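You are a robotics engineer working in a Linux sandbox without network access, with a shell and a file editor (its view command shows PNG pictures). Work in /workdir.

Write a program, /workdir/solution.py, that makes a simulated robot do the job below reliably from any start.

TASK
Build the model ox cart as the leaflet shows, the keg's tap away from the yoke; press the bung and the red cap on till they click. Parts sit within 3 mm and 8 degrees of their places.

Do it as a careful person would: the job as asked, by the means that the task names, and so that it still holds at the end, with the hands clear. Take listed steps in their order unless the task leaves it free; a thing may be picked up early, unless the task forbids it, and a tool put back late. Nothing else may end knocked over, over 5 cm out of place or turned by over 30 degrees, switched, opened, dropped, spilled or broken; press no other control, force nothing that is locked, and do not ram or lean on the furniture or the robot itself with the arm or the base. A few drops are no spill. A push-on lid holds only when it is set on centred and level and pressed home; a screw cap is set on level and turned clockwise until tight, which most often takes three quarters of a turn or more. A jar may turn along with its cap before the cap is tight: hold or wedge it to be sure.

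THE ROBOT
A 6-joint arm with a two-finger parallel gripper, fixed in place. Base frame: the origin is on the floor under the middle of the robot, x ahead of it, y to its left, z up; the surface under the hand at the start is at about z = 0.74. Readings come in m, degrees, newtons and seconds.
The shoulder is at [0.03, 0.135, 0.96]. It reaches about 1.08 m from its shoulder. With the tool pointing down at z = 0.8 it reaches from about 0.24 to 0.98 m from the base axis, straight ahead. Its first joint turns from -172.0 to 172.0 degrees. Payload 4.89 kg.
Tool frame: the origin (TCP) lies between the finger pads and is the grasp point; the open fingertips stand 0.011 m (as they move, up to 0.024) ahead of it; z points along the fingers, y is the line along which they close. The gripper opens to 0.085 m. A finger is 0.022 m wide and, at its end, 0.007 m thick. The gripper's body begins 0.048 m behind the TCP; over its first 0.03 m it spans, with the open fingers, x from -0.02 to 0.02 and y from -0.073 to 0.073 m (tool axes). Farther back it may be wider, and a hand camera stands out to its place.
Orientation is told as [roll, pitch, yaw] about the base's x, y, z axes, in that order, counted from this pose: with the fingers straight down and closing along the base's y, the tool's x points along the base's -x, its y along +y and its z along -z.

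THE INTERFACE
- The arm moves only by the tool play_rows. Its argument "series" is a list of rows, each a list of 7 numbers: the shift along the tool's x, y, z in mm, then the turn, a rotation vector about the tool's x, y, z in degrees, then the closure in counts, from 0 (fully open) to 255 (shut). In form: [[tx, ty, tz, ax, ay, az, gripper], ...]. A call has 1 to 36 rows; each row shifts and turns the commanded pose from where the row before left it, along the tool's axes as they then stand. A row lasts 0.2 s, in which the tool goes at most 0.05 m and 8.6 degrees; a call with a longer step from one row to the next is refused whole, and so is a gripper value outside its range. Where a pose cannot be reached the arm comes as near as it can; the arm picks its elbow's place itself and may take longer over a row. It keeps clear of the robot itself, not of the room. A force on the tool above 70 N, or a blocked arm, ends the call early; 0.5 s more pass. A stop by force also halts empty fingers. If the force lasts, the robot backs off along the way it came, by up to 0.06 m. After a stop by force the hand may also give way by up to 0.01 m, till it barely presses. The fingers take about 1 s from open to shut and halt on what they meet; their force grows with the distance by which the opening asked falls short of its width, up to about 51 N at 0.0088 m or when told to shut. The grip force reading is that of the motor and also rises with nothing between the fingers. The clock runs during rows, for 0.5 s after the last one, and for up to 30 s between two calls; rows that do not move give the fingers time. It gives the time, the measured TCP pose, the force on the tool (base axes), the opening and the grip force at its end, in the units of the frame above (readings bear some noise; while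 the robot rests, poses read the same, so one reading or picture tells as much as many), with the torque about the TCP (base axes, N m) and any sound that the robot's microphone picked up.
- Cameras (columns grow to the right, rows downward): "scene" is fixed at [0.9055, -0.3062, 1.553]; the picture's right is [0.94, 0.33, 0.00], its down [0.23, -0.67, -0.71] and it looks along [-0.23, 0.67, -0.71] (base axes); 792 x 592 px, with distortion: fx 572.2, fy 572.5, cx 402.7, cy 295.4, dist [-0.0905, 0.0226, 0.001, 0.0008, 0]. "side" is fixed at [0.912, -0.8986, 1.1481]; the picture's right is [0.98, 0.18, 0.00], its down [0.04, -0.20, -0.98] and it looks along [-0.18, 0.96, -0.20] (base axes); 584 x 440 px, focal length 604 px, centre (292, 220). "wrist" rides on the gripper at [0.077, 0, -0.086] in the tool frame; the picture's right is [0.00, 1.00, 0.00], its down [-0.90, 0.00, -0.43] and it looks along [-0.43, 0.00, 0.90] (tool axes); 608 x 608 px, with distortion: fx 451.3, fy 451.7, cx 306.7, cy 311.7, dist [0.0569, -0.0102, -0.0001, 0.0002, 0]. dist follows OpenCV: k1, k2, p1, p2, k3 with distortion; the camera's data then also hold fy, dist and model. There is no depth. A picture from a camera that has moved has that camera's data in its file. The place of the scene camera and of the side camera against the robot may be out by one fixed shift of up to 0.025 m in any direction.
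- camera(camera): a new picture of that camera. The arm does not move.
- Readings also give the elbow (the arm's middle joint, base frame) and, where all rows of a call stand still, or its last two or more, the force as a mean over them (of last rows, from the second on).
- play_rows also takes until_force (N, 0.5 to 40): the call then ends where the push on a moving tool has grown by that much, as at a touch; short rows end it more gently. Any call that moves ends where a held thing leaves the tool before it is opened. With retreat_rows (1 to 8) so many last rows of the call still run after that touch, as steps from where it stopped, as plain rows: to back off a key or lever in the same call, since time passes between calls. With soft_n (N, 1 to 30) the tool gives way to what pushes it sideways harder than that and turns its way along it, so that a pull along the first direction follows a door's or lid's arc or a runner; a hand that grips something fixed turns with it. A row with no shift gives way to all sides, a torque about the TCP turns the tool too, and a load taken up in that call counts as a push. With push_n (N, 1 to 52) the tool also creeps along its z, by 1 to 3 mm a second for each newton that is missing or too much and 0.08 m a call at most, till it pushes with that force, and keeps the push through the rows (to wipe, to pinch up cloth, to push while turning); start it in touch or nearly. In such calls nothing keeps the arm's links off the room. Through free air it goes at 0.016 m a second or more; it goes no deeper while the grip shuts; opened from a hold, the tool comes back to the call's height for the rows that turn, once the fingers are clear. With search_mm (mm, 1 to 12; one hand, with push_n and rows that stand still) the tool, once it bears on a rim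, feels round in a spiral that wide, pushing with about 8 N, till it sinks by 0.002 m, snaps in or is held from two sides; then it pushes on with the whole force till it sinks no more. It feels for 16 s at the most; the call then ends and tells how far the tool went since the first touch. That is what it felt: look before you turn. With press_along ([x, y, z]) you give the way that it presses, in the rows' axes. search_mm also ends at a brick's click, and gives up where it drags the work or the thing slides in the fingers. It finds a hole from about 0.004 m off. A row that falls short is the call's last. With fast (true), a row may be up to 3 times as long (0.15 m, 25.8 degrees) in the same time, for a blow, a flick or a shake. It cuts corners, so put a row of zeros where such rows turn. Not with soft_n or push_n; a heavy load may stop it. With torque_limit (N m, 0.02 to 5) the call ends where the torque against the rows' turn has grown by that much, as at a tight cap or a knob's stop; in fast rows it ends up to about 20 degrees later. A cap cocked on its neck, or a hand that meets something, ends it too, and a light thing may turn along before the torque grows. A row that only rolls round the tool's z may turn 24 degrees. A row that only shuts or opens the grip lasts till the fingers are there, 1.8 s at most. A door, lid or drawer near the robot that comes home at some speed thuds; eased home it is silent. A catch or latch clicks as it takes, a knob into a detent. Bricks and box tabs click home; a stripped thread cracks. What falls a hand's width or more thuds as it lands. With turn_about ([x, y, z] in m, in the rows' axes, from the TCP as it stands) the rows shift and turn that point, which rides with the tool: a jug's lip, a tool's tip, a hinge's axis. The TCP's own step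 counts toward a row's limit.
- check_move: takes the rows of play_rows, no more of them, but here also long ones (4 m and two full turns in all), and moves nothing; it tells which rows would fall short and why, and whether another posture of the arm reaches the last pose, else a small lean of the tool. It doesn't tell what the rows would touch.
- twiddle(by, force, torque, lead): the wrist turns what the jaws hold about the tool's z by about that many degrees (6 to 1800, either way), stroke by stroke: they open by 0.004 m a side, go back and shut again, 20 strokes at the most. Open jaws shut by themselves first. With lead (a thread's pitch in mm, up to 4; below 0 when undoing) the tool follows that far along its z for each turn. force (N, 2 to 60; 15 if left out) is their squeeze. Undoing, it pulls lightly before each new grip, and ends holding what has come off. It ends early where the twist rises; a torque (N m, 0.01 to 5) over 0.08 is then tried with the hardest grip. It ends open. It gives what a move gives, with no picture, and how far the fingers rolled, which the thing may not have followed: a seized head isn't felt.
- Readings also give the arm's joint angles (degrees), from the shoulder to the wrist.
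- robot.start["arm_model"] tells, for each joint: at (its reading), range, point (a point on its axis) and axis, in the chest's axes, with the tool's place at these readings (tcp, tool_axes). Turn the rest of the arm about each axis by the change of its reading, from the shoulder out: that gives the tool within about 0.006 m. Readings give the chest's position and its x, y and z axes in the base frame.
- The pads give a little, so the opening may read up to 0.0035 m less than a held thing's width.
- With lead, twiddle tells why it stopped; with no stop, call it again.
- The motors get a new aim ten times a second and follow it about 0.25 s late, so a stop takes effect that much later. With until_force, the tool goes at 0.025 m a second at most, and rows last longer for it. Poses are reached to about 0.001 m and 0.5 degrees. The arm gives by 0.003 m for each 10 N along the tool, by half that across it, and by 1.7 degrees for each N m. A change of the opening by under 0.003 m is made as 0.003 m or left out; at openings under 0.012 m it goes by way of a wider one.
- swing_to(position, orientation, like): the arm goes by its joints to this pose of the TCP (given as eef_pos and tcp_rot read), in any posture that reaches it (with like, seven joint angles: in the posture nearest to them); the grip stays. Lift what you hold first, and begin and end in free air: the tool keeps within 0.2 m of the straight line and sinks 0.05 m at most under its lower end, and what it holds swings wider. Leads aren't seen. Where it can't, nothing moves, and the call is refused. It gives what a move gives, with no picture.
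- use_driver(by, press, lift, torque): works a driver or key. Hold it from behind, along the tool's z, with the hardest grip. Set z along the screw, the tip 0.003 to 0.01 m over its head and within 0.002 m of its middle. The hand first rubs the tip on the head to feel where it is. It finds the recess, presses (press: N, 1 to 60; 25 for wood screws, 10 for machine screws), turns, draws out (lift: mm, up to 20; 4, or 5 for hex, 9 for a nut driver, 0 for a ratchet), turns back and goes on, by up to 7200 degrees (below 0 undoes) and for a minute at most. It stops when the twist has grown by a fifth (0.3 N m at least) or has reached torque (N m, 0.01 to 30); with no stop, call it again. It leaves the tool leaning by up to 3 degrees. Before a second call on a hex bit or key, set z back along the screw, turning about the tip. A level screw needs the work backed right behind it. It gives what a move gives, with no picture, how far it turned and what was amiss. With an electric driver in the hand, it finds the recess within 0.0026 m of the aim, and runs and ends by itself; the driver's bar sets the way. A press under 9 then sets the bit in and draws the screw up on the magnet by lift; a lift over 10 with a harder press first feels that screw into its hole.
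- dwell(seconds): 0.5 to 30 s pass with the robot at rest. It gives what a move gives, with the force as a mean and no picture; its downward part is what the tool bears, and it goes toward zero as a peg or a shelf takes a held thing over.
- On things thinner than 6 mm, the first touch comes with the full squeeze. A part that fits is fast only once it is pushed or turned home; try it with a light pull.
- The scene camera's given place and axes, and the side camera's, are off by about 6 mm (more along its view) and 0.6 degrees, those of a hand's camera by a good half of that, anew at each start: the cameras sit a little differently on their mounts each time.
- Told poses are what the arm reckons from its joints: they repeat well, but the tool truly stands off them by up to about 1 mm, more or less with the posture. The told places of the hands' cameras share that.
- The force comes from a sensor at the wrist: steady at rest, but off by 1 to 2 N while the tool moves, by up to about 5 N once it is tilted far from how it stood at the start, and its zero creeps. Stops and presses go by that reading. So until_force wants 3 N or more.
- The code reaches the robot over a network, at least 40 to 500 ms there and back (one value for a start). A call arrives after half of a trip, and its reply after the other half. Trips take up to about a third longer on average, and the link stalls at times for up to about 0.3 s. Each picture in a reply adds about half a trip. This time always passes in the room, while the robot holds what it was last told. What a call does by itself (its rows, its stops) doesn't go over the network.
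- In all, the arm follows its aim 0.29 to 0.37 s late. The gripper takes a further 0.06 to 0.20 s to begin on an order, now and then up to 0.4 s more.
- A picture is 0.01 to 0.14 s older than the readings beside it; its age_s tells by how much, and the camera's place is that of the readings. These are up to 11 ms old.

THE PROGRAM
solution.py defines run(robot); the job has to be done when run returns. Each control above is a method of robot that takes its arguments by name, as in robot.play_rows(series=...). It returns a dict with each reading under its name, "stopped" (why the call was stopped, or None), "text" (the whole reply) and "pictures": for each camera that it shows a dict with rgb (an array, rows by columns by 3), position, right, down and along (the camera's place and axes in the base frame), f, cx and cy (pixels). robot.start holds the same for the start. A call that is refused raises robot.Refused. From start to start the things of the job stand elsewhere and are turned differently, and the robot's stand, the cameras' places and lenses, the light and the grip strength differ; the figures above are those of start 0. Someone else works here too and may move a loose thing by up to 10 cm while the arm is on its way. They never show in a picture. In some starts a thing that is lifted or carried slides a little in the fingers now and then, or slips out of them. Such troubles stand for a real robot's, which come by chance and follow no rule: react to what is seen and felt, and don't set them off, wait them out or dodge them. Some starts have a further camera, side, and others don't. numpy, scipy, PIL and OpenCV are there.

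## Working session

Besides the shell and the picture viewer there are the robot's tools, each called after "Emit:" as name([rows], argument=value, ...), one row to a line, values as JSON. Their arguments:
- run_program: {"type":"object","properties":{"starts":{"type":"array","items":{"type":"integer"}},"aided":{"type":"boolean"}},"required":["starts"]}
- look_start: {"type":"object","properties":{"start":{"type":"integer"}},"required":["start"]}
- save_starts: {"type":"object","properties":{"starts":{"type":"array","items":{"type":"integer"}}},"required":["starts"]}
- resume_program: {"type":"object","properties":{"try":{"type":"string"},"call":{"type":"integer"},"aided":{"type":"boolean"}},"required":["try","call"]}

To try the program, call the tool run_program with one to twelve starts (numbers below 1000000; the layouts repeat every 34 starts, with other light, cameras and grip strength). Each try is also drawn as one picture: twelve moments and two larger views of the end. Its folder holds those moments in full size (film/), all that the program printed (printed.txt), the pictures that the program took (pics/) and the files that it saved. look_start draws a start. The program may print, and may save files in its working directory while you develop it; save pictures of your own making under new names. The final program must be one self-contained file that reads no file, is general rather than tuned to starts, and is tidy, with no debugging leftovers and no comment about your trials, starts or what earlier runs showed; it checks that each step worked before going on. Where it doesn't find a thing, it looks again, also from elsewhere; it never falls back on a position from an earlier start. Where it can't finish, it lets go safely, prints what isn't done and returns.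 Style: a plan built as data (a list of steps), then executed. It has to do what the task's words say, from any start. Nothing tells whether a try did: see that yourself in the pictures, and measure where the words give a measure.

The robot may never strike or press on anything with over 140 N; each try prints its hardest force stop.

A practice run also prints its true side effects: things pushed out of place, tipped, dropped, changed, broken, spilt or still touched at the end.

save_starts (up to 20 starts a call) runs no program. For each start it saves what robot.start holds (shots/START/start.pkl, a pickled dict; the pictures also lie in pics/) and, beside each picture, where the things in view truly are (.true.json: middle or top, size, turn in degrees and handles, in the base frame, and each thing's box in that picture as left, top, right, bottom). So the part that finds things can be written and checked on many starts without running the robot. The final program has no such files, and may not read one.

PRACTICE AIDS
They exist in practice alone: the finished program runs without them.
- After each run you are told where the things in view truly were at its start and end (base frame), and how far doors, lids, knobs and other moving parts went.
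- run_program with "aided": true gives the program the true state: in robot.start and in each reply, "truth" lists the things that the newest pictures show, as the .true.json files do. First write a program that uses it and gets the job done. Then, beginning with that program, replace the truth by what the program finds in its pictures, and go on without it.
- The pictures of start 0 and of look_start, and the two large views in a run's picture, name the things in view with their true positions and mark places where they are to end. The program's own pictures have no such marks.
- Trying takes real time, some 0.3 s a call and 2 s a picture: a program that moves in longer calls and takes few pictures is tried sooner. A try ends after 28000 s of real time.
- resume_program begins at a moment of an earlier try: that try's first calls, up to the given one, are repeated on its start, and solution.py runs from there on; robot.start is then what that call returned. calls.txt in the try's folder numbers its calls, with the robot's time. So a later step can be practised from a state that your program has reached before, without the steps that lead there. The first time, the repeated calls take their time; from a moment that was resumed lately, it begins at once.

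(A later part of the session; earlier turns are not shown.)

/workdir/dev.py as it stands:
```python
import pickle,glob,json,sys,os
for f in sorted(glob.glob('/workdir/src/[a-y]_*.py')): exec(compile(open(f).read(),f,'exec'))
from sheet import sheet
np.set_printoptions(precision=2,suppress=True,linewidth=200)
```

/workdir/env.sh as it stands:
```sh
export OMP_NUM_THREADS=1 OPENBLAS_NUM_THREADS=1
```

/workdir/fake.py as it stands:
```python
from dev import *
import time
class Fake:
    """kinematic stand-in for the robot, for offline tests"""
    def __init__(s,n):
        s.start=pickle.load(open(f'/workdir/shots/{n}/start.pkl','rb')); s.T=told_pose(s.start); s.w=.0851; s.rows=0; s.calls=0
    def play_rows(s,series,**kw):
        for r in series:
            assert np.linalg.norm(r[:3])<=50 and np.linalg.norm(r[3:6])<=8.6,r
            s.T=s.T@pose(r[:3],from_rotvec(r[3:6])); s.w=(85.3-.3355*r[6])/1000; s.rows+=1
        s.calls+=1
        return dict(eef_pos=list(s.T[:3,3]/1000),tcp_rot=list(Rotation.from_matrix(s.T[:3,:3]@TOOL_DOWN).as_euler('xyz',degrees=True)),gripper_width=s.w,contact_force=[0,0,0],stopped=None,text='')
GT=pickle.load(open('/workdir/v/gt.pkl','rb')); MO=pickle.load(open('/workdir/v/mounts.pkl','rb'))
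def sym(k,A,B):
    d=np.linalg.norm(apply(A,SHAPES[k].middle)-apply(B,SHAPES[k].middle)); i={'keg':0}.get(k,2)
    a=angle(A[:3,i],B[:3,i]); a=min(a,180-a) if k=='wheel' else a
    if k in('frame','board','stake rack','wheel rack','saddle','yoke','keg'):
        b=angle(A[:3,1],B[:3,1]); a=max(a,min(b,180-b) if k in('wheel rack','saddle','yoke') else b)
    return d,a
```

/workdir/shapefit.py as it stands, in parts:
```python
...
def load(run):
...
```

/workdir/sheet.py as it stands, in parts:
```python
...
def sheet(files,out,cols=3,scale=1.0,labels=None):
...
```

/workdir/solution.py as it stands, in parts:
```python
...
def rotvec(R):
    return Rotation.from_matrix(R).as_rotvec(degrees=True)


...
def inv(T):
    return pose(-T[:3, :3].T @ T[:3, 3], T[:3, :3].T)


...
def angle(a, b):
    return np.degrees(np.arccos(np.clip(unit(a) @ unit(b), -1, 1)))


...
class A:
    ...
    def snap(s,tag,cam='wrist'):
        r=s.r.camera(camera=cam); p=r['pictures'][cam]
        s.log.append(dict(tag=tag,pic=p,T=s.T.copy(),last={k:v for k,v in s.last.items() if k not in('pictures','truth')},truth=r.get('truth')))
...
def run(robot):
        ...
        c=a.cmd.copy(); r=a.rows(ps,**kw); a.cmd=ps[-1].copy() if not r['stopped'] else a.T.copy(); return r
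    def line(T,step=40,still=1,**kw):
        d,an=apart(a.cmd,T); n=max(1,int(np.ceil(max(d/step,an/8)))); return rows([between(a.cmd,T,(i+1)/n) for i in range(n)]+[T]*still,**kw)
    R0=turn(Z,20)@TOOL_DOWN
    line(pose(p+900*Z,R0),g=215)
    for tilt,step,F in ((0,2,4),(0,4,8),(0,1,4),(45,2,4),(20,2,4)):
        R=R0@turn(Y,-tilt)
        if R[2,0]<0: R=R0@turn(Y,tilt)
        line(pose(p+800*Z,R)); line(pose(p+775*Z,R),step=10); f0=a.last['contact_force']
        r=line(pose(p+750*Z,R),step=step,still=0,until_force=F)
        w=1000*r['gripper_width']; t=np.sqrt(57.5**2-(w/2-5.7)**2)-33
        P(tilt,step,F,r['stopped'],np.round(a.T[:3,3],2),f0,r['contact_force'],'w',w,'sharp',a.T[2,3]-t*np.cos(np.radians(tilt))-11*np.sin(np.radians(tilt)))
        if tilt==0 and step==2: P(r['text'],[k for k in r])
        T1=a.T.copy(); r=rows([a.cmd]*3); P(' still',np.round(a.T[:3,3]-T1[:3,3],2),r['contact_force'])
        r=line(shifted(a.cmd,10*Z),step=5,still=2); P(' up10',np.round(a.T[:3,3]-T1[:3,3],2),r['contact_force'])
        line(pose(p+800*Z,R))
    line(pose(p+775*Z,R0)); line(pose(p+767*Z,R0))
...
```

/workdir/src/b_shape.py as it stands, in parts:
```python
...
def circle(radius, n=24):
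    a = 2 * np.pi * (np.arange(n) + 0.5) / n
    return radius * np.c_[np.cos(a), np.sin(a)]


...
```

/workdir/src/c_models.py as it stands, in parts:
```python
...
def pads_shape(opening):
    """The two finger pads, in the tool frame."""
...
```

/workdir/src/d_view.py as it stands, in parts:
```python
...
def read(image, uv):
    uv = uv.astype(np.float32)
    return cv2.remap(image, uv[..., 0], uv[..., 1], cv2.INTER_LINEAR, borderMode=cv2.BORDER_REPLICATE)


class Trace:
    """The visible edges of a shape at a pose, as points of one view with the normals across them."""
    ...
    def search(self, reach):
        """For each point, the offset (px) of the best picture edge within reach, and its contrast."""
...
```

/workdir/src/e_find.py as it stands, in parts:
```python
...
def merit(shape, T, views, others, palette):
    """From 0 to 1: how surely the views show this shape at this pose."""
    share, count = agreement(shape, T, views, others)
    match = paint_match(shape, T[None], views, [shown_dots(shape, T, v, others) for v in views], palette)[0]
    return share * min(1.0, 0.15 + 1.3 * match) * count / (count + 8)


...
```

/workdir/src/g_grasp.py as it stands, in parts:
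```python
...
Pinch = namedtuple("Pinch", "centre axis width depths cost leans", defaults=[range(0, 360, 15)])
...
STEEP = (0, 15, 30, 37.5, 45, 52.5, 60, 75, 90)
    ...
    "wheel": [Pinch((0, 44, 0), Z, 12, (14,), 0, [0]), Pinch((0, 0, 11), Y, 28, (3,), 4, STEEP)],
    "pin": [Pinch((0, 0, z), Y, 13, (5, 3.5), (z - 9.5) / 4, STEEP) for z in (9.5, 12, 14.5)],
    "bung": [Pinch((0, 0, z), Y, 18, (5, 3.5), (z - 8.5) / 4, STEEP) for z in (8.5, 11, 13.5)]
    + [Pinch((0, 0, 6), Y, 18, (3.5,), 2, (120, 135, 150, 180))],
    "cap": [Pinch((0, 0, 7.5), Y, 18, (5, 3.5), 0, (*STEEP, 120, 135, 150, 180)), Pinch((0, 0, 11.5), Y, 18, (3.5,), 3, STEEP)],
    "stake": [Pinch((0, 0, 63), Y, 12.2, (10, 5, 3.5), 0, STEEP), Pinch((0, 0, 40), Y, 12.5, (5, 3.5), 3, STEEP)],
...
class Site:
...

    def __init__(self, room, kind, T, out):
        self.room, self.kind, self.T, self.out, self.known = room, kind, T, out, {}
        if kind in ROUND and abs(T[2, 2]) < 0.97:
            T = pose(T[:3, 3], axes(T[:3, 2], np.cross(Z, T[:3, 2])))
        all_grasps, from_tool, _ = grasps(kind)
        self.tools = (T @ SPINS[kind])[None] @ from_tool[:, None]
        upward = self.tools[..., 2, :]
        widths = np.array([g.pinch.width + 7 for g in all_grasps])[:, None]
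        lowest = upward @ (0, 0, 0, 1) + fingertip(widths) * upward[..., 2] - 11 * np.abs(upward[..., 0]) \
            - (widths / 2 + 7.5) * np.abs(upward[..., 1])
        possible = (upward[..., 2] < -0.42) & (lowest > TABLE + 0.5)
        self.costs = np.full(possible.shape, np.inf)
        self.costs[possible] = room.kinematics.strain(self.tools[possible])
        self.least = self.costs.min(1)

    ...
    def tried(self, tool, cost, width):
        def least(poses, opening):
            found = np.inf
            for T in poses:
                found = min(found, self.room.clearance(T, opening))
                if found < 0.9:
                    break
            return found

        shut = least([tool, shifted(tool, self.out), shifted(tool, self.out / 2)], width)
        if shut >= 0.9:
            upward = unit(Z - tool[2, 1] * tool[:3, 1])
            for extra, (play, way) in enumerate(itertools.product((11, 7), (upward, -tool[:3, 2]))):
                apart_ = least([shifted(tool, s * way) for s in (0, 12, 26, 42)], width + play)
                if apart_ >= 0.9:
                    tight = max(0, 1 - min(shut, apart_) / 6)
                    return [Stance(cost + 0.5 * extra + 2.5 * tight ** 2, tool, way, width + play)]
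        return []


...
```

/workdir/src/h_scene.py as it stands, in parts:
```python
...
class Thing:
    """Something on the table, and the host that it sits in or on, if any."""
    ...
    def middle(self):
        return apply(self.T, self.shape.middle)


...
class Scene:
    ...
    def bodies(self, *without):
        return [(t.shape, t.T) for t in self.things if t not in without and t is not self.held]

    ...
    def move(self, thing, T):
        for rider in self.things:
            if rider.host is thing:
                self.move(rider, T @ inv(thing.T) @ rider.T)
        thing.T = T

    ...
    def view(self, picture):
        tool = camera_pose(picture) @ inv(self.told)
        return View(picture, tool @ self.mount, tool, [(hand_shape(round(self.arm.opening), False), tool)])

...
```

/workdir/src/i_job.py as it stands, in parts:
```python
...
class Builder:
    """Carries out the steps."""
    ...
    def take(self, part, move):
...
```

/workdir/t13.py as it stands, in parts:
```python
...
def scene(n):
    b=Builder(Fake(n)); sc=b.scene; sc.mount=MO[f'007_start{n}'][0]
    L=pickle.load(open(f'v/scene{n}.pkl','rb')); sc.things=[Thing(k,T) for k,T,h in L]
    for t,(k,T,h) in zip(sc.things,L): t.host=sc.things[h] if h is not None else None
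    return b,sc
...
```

```bash
cd /workdir && python - <<'E'
s=open('/workdir/src/g_grasp.py').read()
s=s.replace('''for z in (9.5, 12, 14.5)],''','''for z in (9.5, 12, 14.5)]
    + [Pinch((0, 0, -1), Z, 42, (4,), 5, [0])],''')
s=s.replace('''    + [Pinch((0, 0, 6), Y, 18, (3.5,), 2, (120, 135, 150, 180))],''','''    + [Pinch((0, 0, 6), Y, 18, (3.5,), 2, (120, 135, 150, 180)), Pinch((0, 0, 4.5), Z, 25, (5, 3.5), 3, [0])],''')
s=s.replace('''Pinch((0, 0, 11.5), Y, 18, (3.5,), 3, STEEP)],''','''Pinch((0, 0, 11.5), Y, 18, (3.5,), 3, STEEP),
            Pinch((0, 0, 10), Z, 20, (4,), 5, [0])],''')
s=s.replace("itertools.product((11, 7), ","itertools.product((11, 7, 4.5), ")
s=s.replace("g.pinch.width + 7 for g","g.pinch.width + 4.5 for g")
open('/workdir/src/g_grasp.py','w').write(s)
E
cat > src/z_dev.py <<'E'


# ======== dev hooks
import pickle, time, traceback, os
np.set_printoptions(precision=2, suppress=True, linewidth=200)
LOG = open('log.txt', 'w'); EV = []; T0 = time.time(); NP = [0]; B = [None]; NC = [0]
def P(*a): print(f'[{NC[0]} p{NP[0]} {time.time()-T0:.0f}s]', *a, file=LOG, flush=True)
def d6(A, Bb): return np.r_[Bb[:3, 3] - A[:3, 3], rotvec(Bb[:3, :3] @ A[:3, :3].T)]
def wrap(cls, name):
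    def deco(f):
        old = getattr(cls, name)
        setattr(cls, name, lambda self, *a, **k: f(old, self, *a, **k))
    return deco
def snap(tag, **k):
    sc = B[0].scene
    EV.append(dict(tag=tag, pic=NP[0], call=NC[0], mount=sc.mount, told=sc.told, opening=sc.arm.opening, in_hand=sc.in_hand, held=sc.things.index(sc.held) if sc.held else None,
                   fitted={n: sc.things.index(t) for n, t in B[0].fitted.items() if t in sc.things},
                   things=[(t.kind, t.T, sc.things.index(t.host) if t.host in sc.things else None) for t in sc.things], **k))
    pickle.dump(EV, open('ev.pkl', 'wb'))
class Spy:
    def __init__(s, r): s.r = r; s.start = r.start; s.Refused = r.Refused; s.truth = None
    def camera(s, **k):
        r = s.r.camera(**k); NP[0] += 1; NC[0] += 1; p = r['pictures'][k['camera']]; s.truth = r.get('truth')
        os.makedirs('mine', exist_ok=True)
        pickle.dump(dict(p, rgb=cv2.imencode('.jpg', np.asarray(p['rgb']), [1, 98, cv2.IMWRITE_JPEG_SAMPLING_FACTOR, cv2.IMWRITE_JPEG_SAMPLING_FACTOR_444])[1], truth=s.truth), open(f'mine/{NP[0]}.pkl', 'wb')); return r
    def play_rows(s, **k):
        r = s.r.play_rows(**k); NC[0] += 1
        extra = [l for l in r['text'].split('\n') if not l.startswith(('t:', 'eef', 'tcp', 'contact', 'wrist', 'grip', 'joint', 'elbow', 'chest', 'mean', 'stopped in row'))]
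        if extra or (r['stopped'] and 'as was asked' not in r['stopped']): P('  TEXT', r['stopped'], extra, r['contact_force'])
        return r
@wrap(Builder, '__init__')
def _(old, s, robot): old(s, Spy(robot)); B[0] = s
@wrap(Scene, 'survey')
def _(old, s):
    old(s); P('survey', s.mount[:3, 3], [(t.kind, t.middle[:2].round().tolist()) for t in s.things if not t.host]); snap('survey'); pickle.dump(s.palette.astype('f2'), open('pal.pkl', 'wb'))
@wrap(Scene, 'spot')
def _(old, s, kind, views, *a, **k):
    v, T = old(s, kind, views, *a, **k); th = k.get('thing') or (a[2] if len(a) > 2 else None)
    P('  spot', kind, len(views), round(v, 2), '' if T is None else d6(th.T, T) if th else T[:3, 3].round()); snap('spot', kind=kind, n=len(views), T=T); return v, T
@wrap(Scene, 'refit')
def _(old, s, thing, view, spread, others, *a):
    T = thing.T; ok = old(s, thing, view, spread, others, *a)
    P('  refit', thing.kind, ok, round(merit(thing.shape, thing.T, [view], others, s.palette), 2), d6(T, thing.T)); snap('refit'); return ok
@wrap(Builder, 'take')
def _(old, s, part, move):
    P('take', part.kind, part.middle, 'cost', round(move.cost, 1), 'tilt', round(angle(move.take.tool[:3, 2], -Z)), round(angle(move.put.tool[:3, 2], -Z)), move.grasp.pinch[:3], 'open', move.take.opening, move.put.opening)
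    old(s, part, move); P('  held', round(s.arm.opening, 1), s.arm.force, d6(inv(move.grasp.T), s.scene.in_hand))
@wrap(Builder, 'sight')
def _(old, s, *a):
    T = s.scene.in_hand; r = old(s, *a); P('  sight', d6(T, s.scene.in_hand)); snap('sight'); return r
@wrap(Arm, 'feel')
def _(old, s, T, force, *a):
    e = d6(s.aim, s.at); r = old(s, T, force, *a); P('  feel', force, r, 'before', e[:3], 'after', d6(T, s.at), s.force); return r
_run = run
def run(robot):
    try: _run(robot)
    except Exception: P(traceback.format_exc()); print(traceback.format_exc()[-600:])
    P('end')
_print = print
def print(*a, **k):
    _print(*a, **k)
    if 'file' not in k: P('PRINT', *a)
E
cat > build.py <<'E'
import glob,sys
fs=sorted(glob.glob('/workdir/src/[a-y]_*.py'))+(['/workdir/src/z_dev.py'] if 'final' not in sys.argv else [])
s=''.join(open(f).read() for f in fs)+''.join('\n'+a+'\n' for a in sys.argv[1:] if a!='final')
open('/workdir/solution.py','w').write(s); compile(s,'s','exec'); print(len(s.splitlines()),'lines')
E
python build.py
```

```text
1723 lines
```

Emit:
run_program(starts=[12], aided=true)

```text
start 12: the program ran to its end; ended at 261 s after 94 calls; force stops 0; side effects: none; picture: runs/009_start12/film.png
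truly, at the start (base frame, m): cart frame middle [0.562, 0.455, 0.803], turned -47.0 degrees; cart wheel middle [0.244, 0.516, 0.805], turned -35.0 degrees; linchpin middle [0.453, 0.278, 0.746], turned 60.0 degrees; cart wheel middle [0.287, 0.578, 0.805], turned -35.0 degrees; linchpin middle [0.416, 0.825, 0.746], turned -61.0 degrees; stake middle [0.315, 0.751, 0.799], turned -51.0 degrees; stake middle [0.347, 0.712, 0.799], turned -51.0 degrees; stake middle [0.378, 0.673, 0.799], turned -51.0 degrees; stake middle [0.276, 0.719, 0.799], turned -51.0 degrees; stake middle [0.308, 0.68, 0.799], turned -51.0 degrees; stake middle [0.339, 0.642, 0.799], turned -51.0 degrees; keg saddle middle [0.915, 0.168, 0.756], turned 44.0 degrees; keg saddle middle [0.652, 0.112, 0.758], turned 99.0 degrees; little keg middle [0.669, 0.238, 0.786], turned 38.0 degrees; yoke middle [0.803, 0.107, 0.788], turned -48.0 degrees; bung middle [0.742, 0.012, 0.749], turned 154.0 degrees
truly, at the end (base frame, m): cart frame middle [0.561, 0.455, 0.803], turned -47.0 degrees; cart wheel middle [0.482, 0.443, 0.817], turned -47.0 degrees; linchpin middle [0.598, 0.552, 0.825], turned -95.0 degrees; cart wheel middle [0.58, 0.534, 0.817], turned -47.0 degrees; linchpin middle [0.441, 0.739, 0.747], turned -114.0 degrees; stake middle [0.315, 0.751, 0.799], turned -51.0 degrees; stake middle [0.347, 0.712, 0.799], turned -51.0 degrees; stake middle [0.378, 0.673, 0.799], turned -51.0 degrees; stake middle [0.276, 0.719, 0.799], turned -51.0 degrees; stake middle [0.308, 0.68, 0.799], turned -51.0 degrees; stake middle [0.339, 0.642, 0.799], turned -51.0 degrees; keg saddle middle [0.915, 0.168, 0.756], turned 44.0 degrees; keg saddle middle [0.652, 0.112, 0.758], turned 99.0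 degrees; little keg middle [0.669, 0.238, 0.786], turned 38.0 degrees; yoke middle [0.803, 0.107, 0.788], turned -48.0 degrees; bung middle [0.742, 0.012, 0.749], turned 154.0 degrees
fit pin: the arm was stopped on its way
```

```bash
cd /workdir; cat runs/009_start12/log.txt | cut -c1-330; ls runs/009_start12
```

```text
[29 p14 31s]   spot frame 14 0.73 [563. 456. 740.]
[29 p14 32s]   spot full board 14 0.78 [804. 107. 740.]
[29 p14 33s]   spot full stake rack 14 0.78 [328. 697. 740.]
[29 p14 35s]   spot full wheel rack 14 0.73 [265. 549. 741.]
[29 p14 35s]   spot hem 14 0.89 [616. 781. 741.]
[29 p14 35s]   spot hem 14 0.47 [888. 376. 739.]
[37 p18 58s]   spot keg 18 0.94 [679. 246. 786.]
[37 p18 66s]   spot saddle 18 0.74 [916. 168. 751.]
[37 p18 74s]   spot saddle 18 0.72 [654. 113. 753.]
[37 p18 78s]   spot pin 18 0.92 [454. 278. 746.]
[37 p18 83s]   spot pin 18 0.89 [416. 826. 746.]
[37 p18 89s]   spot bung 18 0.91 [744.  17. 748.]
[37 p18 94s]   spot cap 18 0.92 [882. 254. 740.]
[37 p18 94s] survey [ 77.69   3.51 -86.69] [('frame', [562.0, 456.0]), ('board', [739.0, 178.0]), ('stake rack', [349.0, 670.0]), ('wheel rack', [266.0, 549.0]), ('leaflet', [683.0, 848.0]), ('leaflet', [956.0, 441.0]), ('keg', [669.0, 238.0]), ('saddle', [916.0, 168.0]), ('saddle', [653.0, 112.0]), ('pin', [453.0, 279.0]), ('pi
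[37 p18 94s] take wheel [287.59 579.83 805.01] cost 0.3 tilt 0 0 ((0, 44, 0), array([0., 0., 1.]), 12) open 23 23
[39 p19 107s]   refit wheel True 0.79 [-0.35 -0.33  0.02  0.07 -0.03 -0.04]
[42 p19 110s]   feel 8 False before [-0.27  0.22 -0.09] after [-0.1  -0.2  -0.03 -0.24  0.02 -0.18] [0.3 0.6 0.9]
[44 p19 114s]   feel 40 False before [-0.2  -0.2   0.07] after [-0.4  -0.4  -0.73 -0.24  0.02 -0.18] [-0.1  0.2 -1.7]
[44 p19 114s]   held 12.2 [-0.1  0.2 -1.7] [-0.07  0.    0.07 -0.   -0.12  0.  ]
[46 p20 120s]   refit frame True 0.75 [-0.5  -0.35  0.02 -0.03 -0.03 -0.11]
[46 p20 120s]   sight [ 1.44  0.88 -0.42 -0.21  1.37  0.43]
[48 p20 127s]   feel 9 False before [-0.3  -0.   -0.18] after [-0.23 -0.7  -0.17 -0.09 -0.23  0.22] [ 1.1  0.  -0.2]
[50 p20 130s]   feel 15 False before [-0.33 -0.8  -1.17] after [-0.39 -0.95 -0.27 -0.09 -0.23  0.22] [ 0.2  0.3 -1. ]
[50 p20 130s] take wheel [243.7  517.79 804.96] cost 0.3 tilt 0 0 ((0, 44, 0), array([0., 0., 1.]), 12) open 23 23
[52 p21 132s]   refit wheel True 0.84 [ 0.07 -0.39  0.03  0.15 -0.    0.  ]
[54 p21 134s]   feel 8 False before [-0.31 -0.08 -0.7 ] after [-0.26 -1.13 -1.    0.01 -0.23 -0.02] [0.  0.6 0.4]
[56 p21 139s]   feel 40 False before [-0.16 -1.03 -1.  ] after [-0.66 -0.83 -0.9  -0.09  0.32 -0.02] [ 0.3  0.5 -1.8]
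[56 p21 139s]   held 12.2 [ 0.3  0.5 -1.8] [-0.27  0.   -0.99 -0.    0.21  0.  ]
[58 p22 142s]   refit frame True 0.64 [ 0.03 -0.19  0.51  0.    0.    0.07]
[58 p22 142s]   sight [ 1.04  0.77 -0.26  0.05  1.02  0.39]
[60 p22 151s]   feel 9 False before [-0.26 -0.44 -0.47] after [-0.11 -0.49 -0.17 -0.52  0.39 -0.2 ] [-2.1 -5.1  0.7]
[62 p22 154s]   feel 15 False before [-0.11 -0.49 -0.27] after [ 0.53  0.86 -0.37 -0.02  0.44 -0.3 ] [ 0.5  0.6 -0.3]
[67 p24 161s]   spot pin 2 0.94 [ 0.05  0.02  0.34 -0.35  0.03 -0.1 ]
[67 p24 162s] take pin [453.08 278.69 746.18] cost 9.2 tilt 60 30 ((0, 0, 12), array([0., 1., 0.]), 13) open 24 24
[69 p25 165s]   refit pin True 0.91 [ 0.13 -0.06 -0.08 -0.03 -0.    0.03]
[72 p25 168s]   feel 8 False before [-0.04 -0.06 -0.52] after [-0.05 -0.18  0.76 -0.07 -0.08 -0.13] [0.6 0.2 0.2]
[74 p25 172s]   feel 40 False before [ 0.05 -0.18  0.86] after [ 0.45  0.02  0.86 -0.03 -0.1  -0.12] [ 0.5 -0.5 -1. ]
[74 p25 172s]   held 12.8 [ 0.5 -0.5 -1. ] [-0.62  0.    0.55 -0.    0.1   0.  ]
[77 p26 179s]   refit frame True 0.76 [-0.08 -0.02 -0.75 -0.05  0.03  0.3 ]
[77 p26 179s]   sight [ 0.75  1.14 -0.41  0.78  0.98 -0.39]
[79 p26 184s]   feel 9 False before [0.34 0.19 0.13] after [ 1.15 -1.21  2.49  0.22  0.19 -0.18] [ 0.1 -1.   4.7]
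[81 p26 186s]   feel 15 False before [ 1.25 -1.21  2.49] after [ 1.25 -1.09  0.39  0.21  0.09 -0.18] [0.2 0.3 0. ]
[86 p28 193s]   spot pin 2 0.93 [-0.49 -0.74  0.66  0.07 -0.51 -0.24]
[86 p28 195s] take pin [416.19 825.69 747.01] cost 0.1 tilt 0 0 ((0, 0, 9.5), array([0., 1., 0.]), 13) open 24 24
[88 p29 199s]   refit pin True 0.89 [ 0.24  0.13 -0.08 -0.17  0.2  -0.03]
[91 p29 201s]   feel 8 False before [-0.03  0.16 -0.16] after [ 0.06  0.03 -0.02 -0.11  0.11 -0.03] [-0.1  0.2  0.3]
[93 p29 205s]   feel 40 False before [ 0.06  0.03 -0.02] after [-0.04 -0.07 -0.22 -0.11  0.11 -0.03] [-0.2 -0.1 -0.6]
[93 p29 205s]   held 12.8 [-0.2 -0.1 -0.6] [-0.01  0.   -0.05 -0.    0.15  0.  ]
[94 p29 208s]   TEXT stopped in row 18: the held thing left the tool; the commanded pose is now the measured one ['heard: thud'] [-0.3, 0.8, 0.4]
[94 p29 208s] PRINT fit pin: the arm was stopped on its way
[94 p29 208s] end
calls.txt
ev.pkl
film
film.png
log.txt
mine
pal.pkl
pics
printed.txt
solution.py
```

View /workdir/runs/009_start12/film.png

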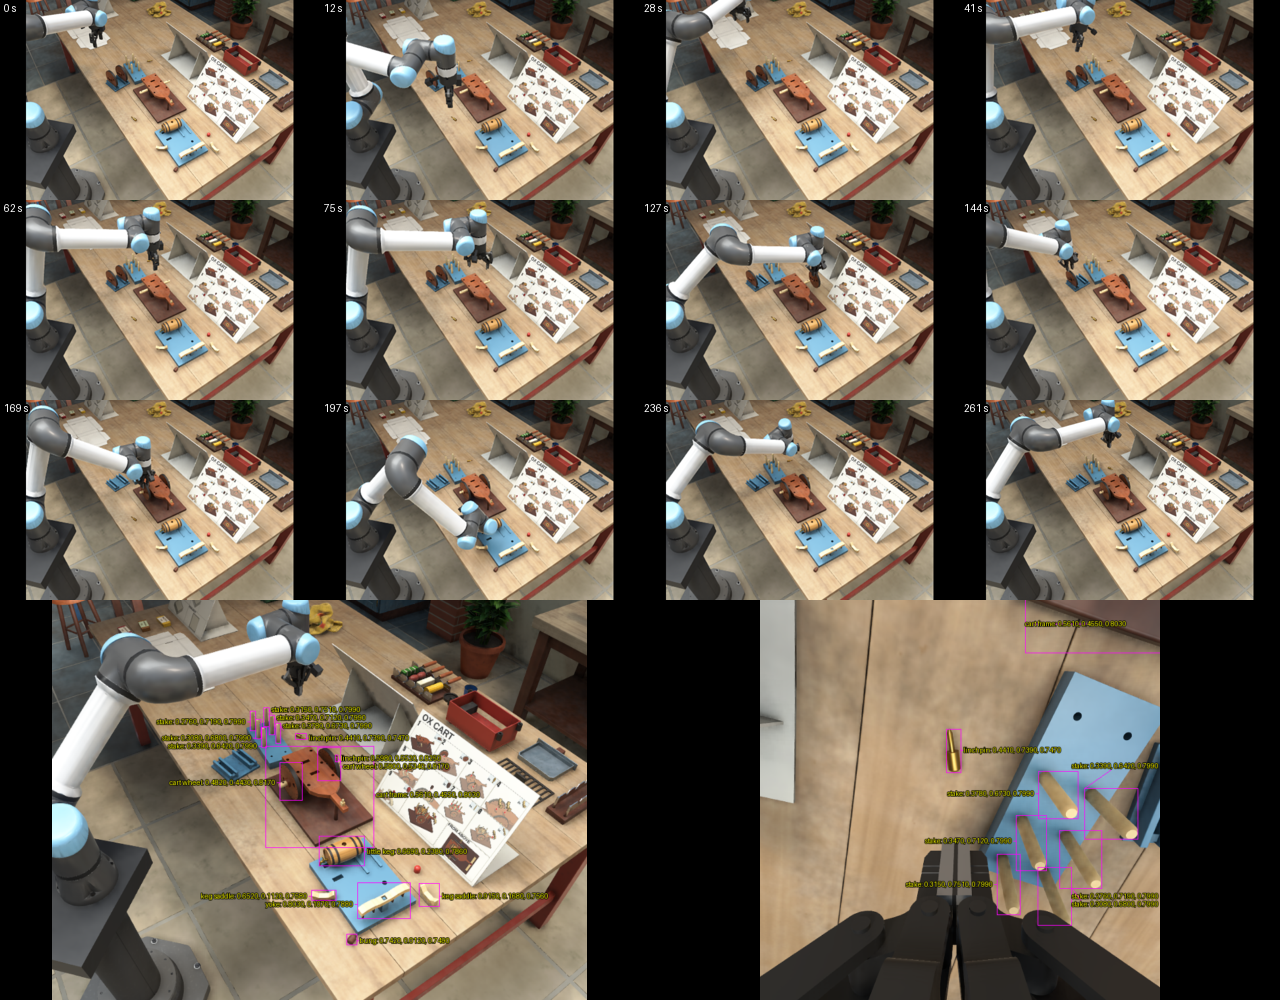

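```bash
cd /workdir && cat > rv.py <<'E'
from fake import *
def getrun(r): return sorted(glob.glob(f'/workdir/runs/{int(str(r).split("_")[0]):03d}_start{str(r).split("_")[1] if "_" in str(r) else "*"}'))[0]
def pic(run,n):
    p=pickle.load(open(f'{run}/mine/{n}.pkl','rb')); p['rgb']=cv2.imdecode(p['rgb'],1); return p
def events(run): return pickle.load(open(f'{run}/ev.pkl','rb'))
def restore(run,e):
    b=Builder(Fake(0)); sc=b.scene; sc.mount,sc.told=e['mount'],e['told']; sc.arm.opening=e['opening']
    sc.things=[Thing(k,T) for k,T,h in e['things']]
    for t,(k,T,h) in zip(sc.things,e['things']): t.host=sc.things[h] if h is not None else None
    sc.held=sc.things[e['held']] if e['held'] is not None else None; sc.in_hand=e['in_hand']
    b.fitted={n:sc.things[i] for n,i in e['fitted'].items()}
    if os.path.exists(f'{run}/pal.pkl'): sc.palette=pickle.load(open(f'{run}/pal.pkl','rb')).astype('f4')
    return b,sc
def overlay(sc,v,s=1.5,extra=(),box=None):
    im=cv2.resize(v.rgb[:,:,::-1],None,fx=s,fy=s,interpolation=cv2.INTER_CUBIC)
    B=sc.bodies()+([(sc.held.shape,v.tool@sc.in_hand)] if sc.held else [])+list(extra)
    for i,(S,T) in enumerate(B+[(pads_shape(round(sc.arm.opening,1)),v.tool)]):
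        bl=v.blockers
        if i==len(B): v.blockers=[]
        t=Trace(S,T,v,B[:i]+B[i+1:],count=500).search(2); v.blockers=bl
        for u,o,c in zip(t.uv,t.offset,t.contrast):
            p=(u+.5)*s-.5; cv2.circle(im,(int(p[0]*16),int(p[1]*16)),11,(0,255,0) if abs(o)<1 and c>.05 else (255,0,255),-1,cv2.LINE_AA,4)
    if box: im=im[int(box[1]*s):int(box[3]*s),int(box[0]*s):int(box[2]*s)]
    return im
if __name__=='__main__':
    run=getrun(sys.argv[1]); E=events(run); ims=[]; s=float(os.environ.get('S',1.2)); box=eval(os.environ.get('BOX','None'))
    for n in map(int,sys.argv[2:]):
        m=min([e['pic'] for e in E if e['pic']>=n] or [E[-1]['pic']]); e=[e for e in E if e['pic']==m][-1]
        b,sc=restore(run,e); v=sc.view(pic(run,n))
        ims.append(overlay(sc,v,s,[(SHAPES[e['kind']],e['T'])] if e['tag']=='spot' and e['T'] is not None else [],box) if not os.environ.get('RAW') else cv2.resize(v.rgb[:,:,::-1],None,fx=s,fy=s))
    sheet(ims,'v/a.png',int(os.environ.get('C',2 if len(ims) in (2,4) else 3)),1,sys.argv[2:])
E
. ./env.sh; S=1.4 python rv.py 9 20 25 26 11
```

```text
(no output)
```

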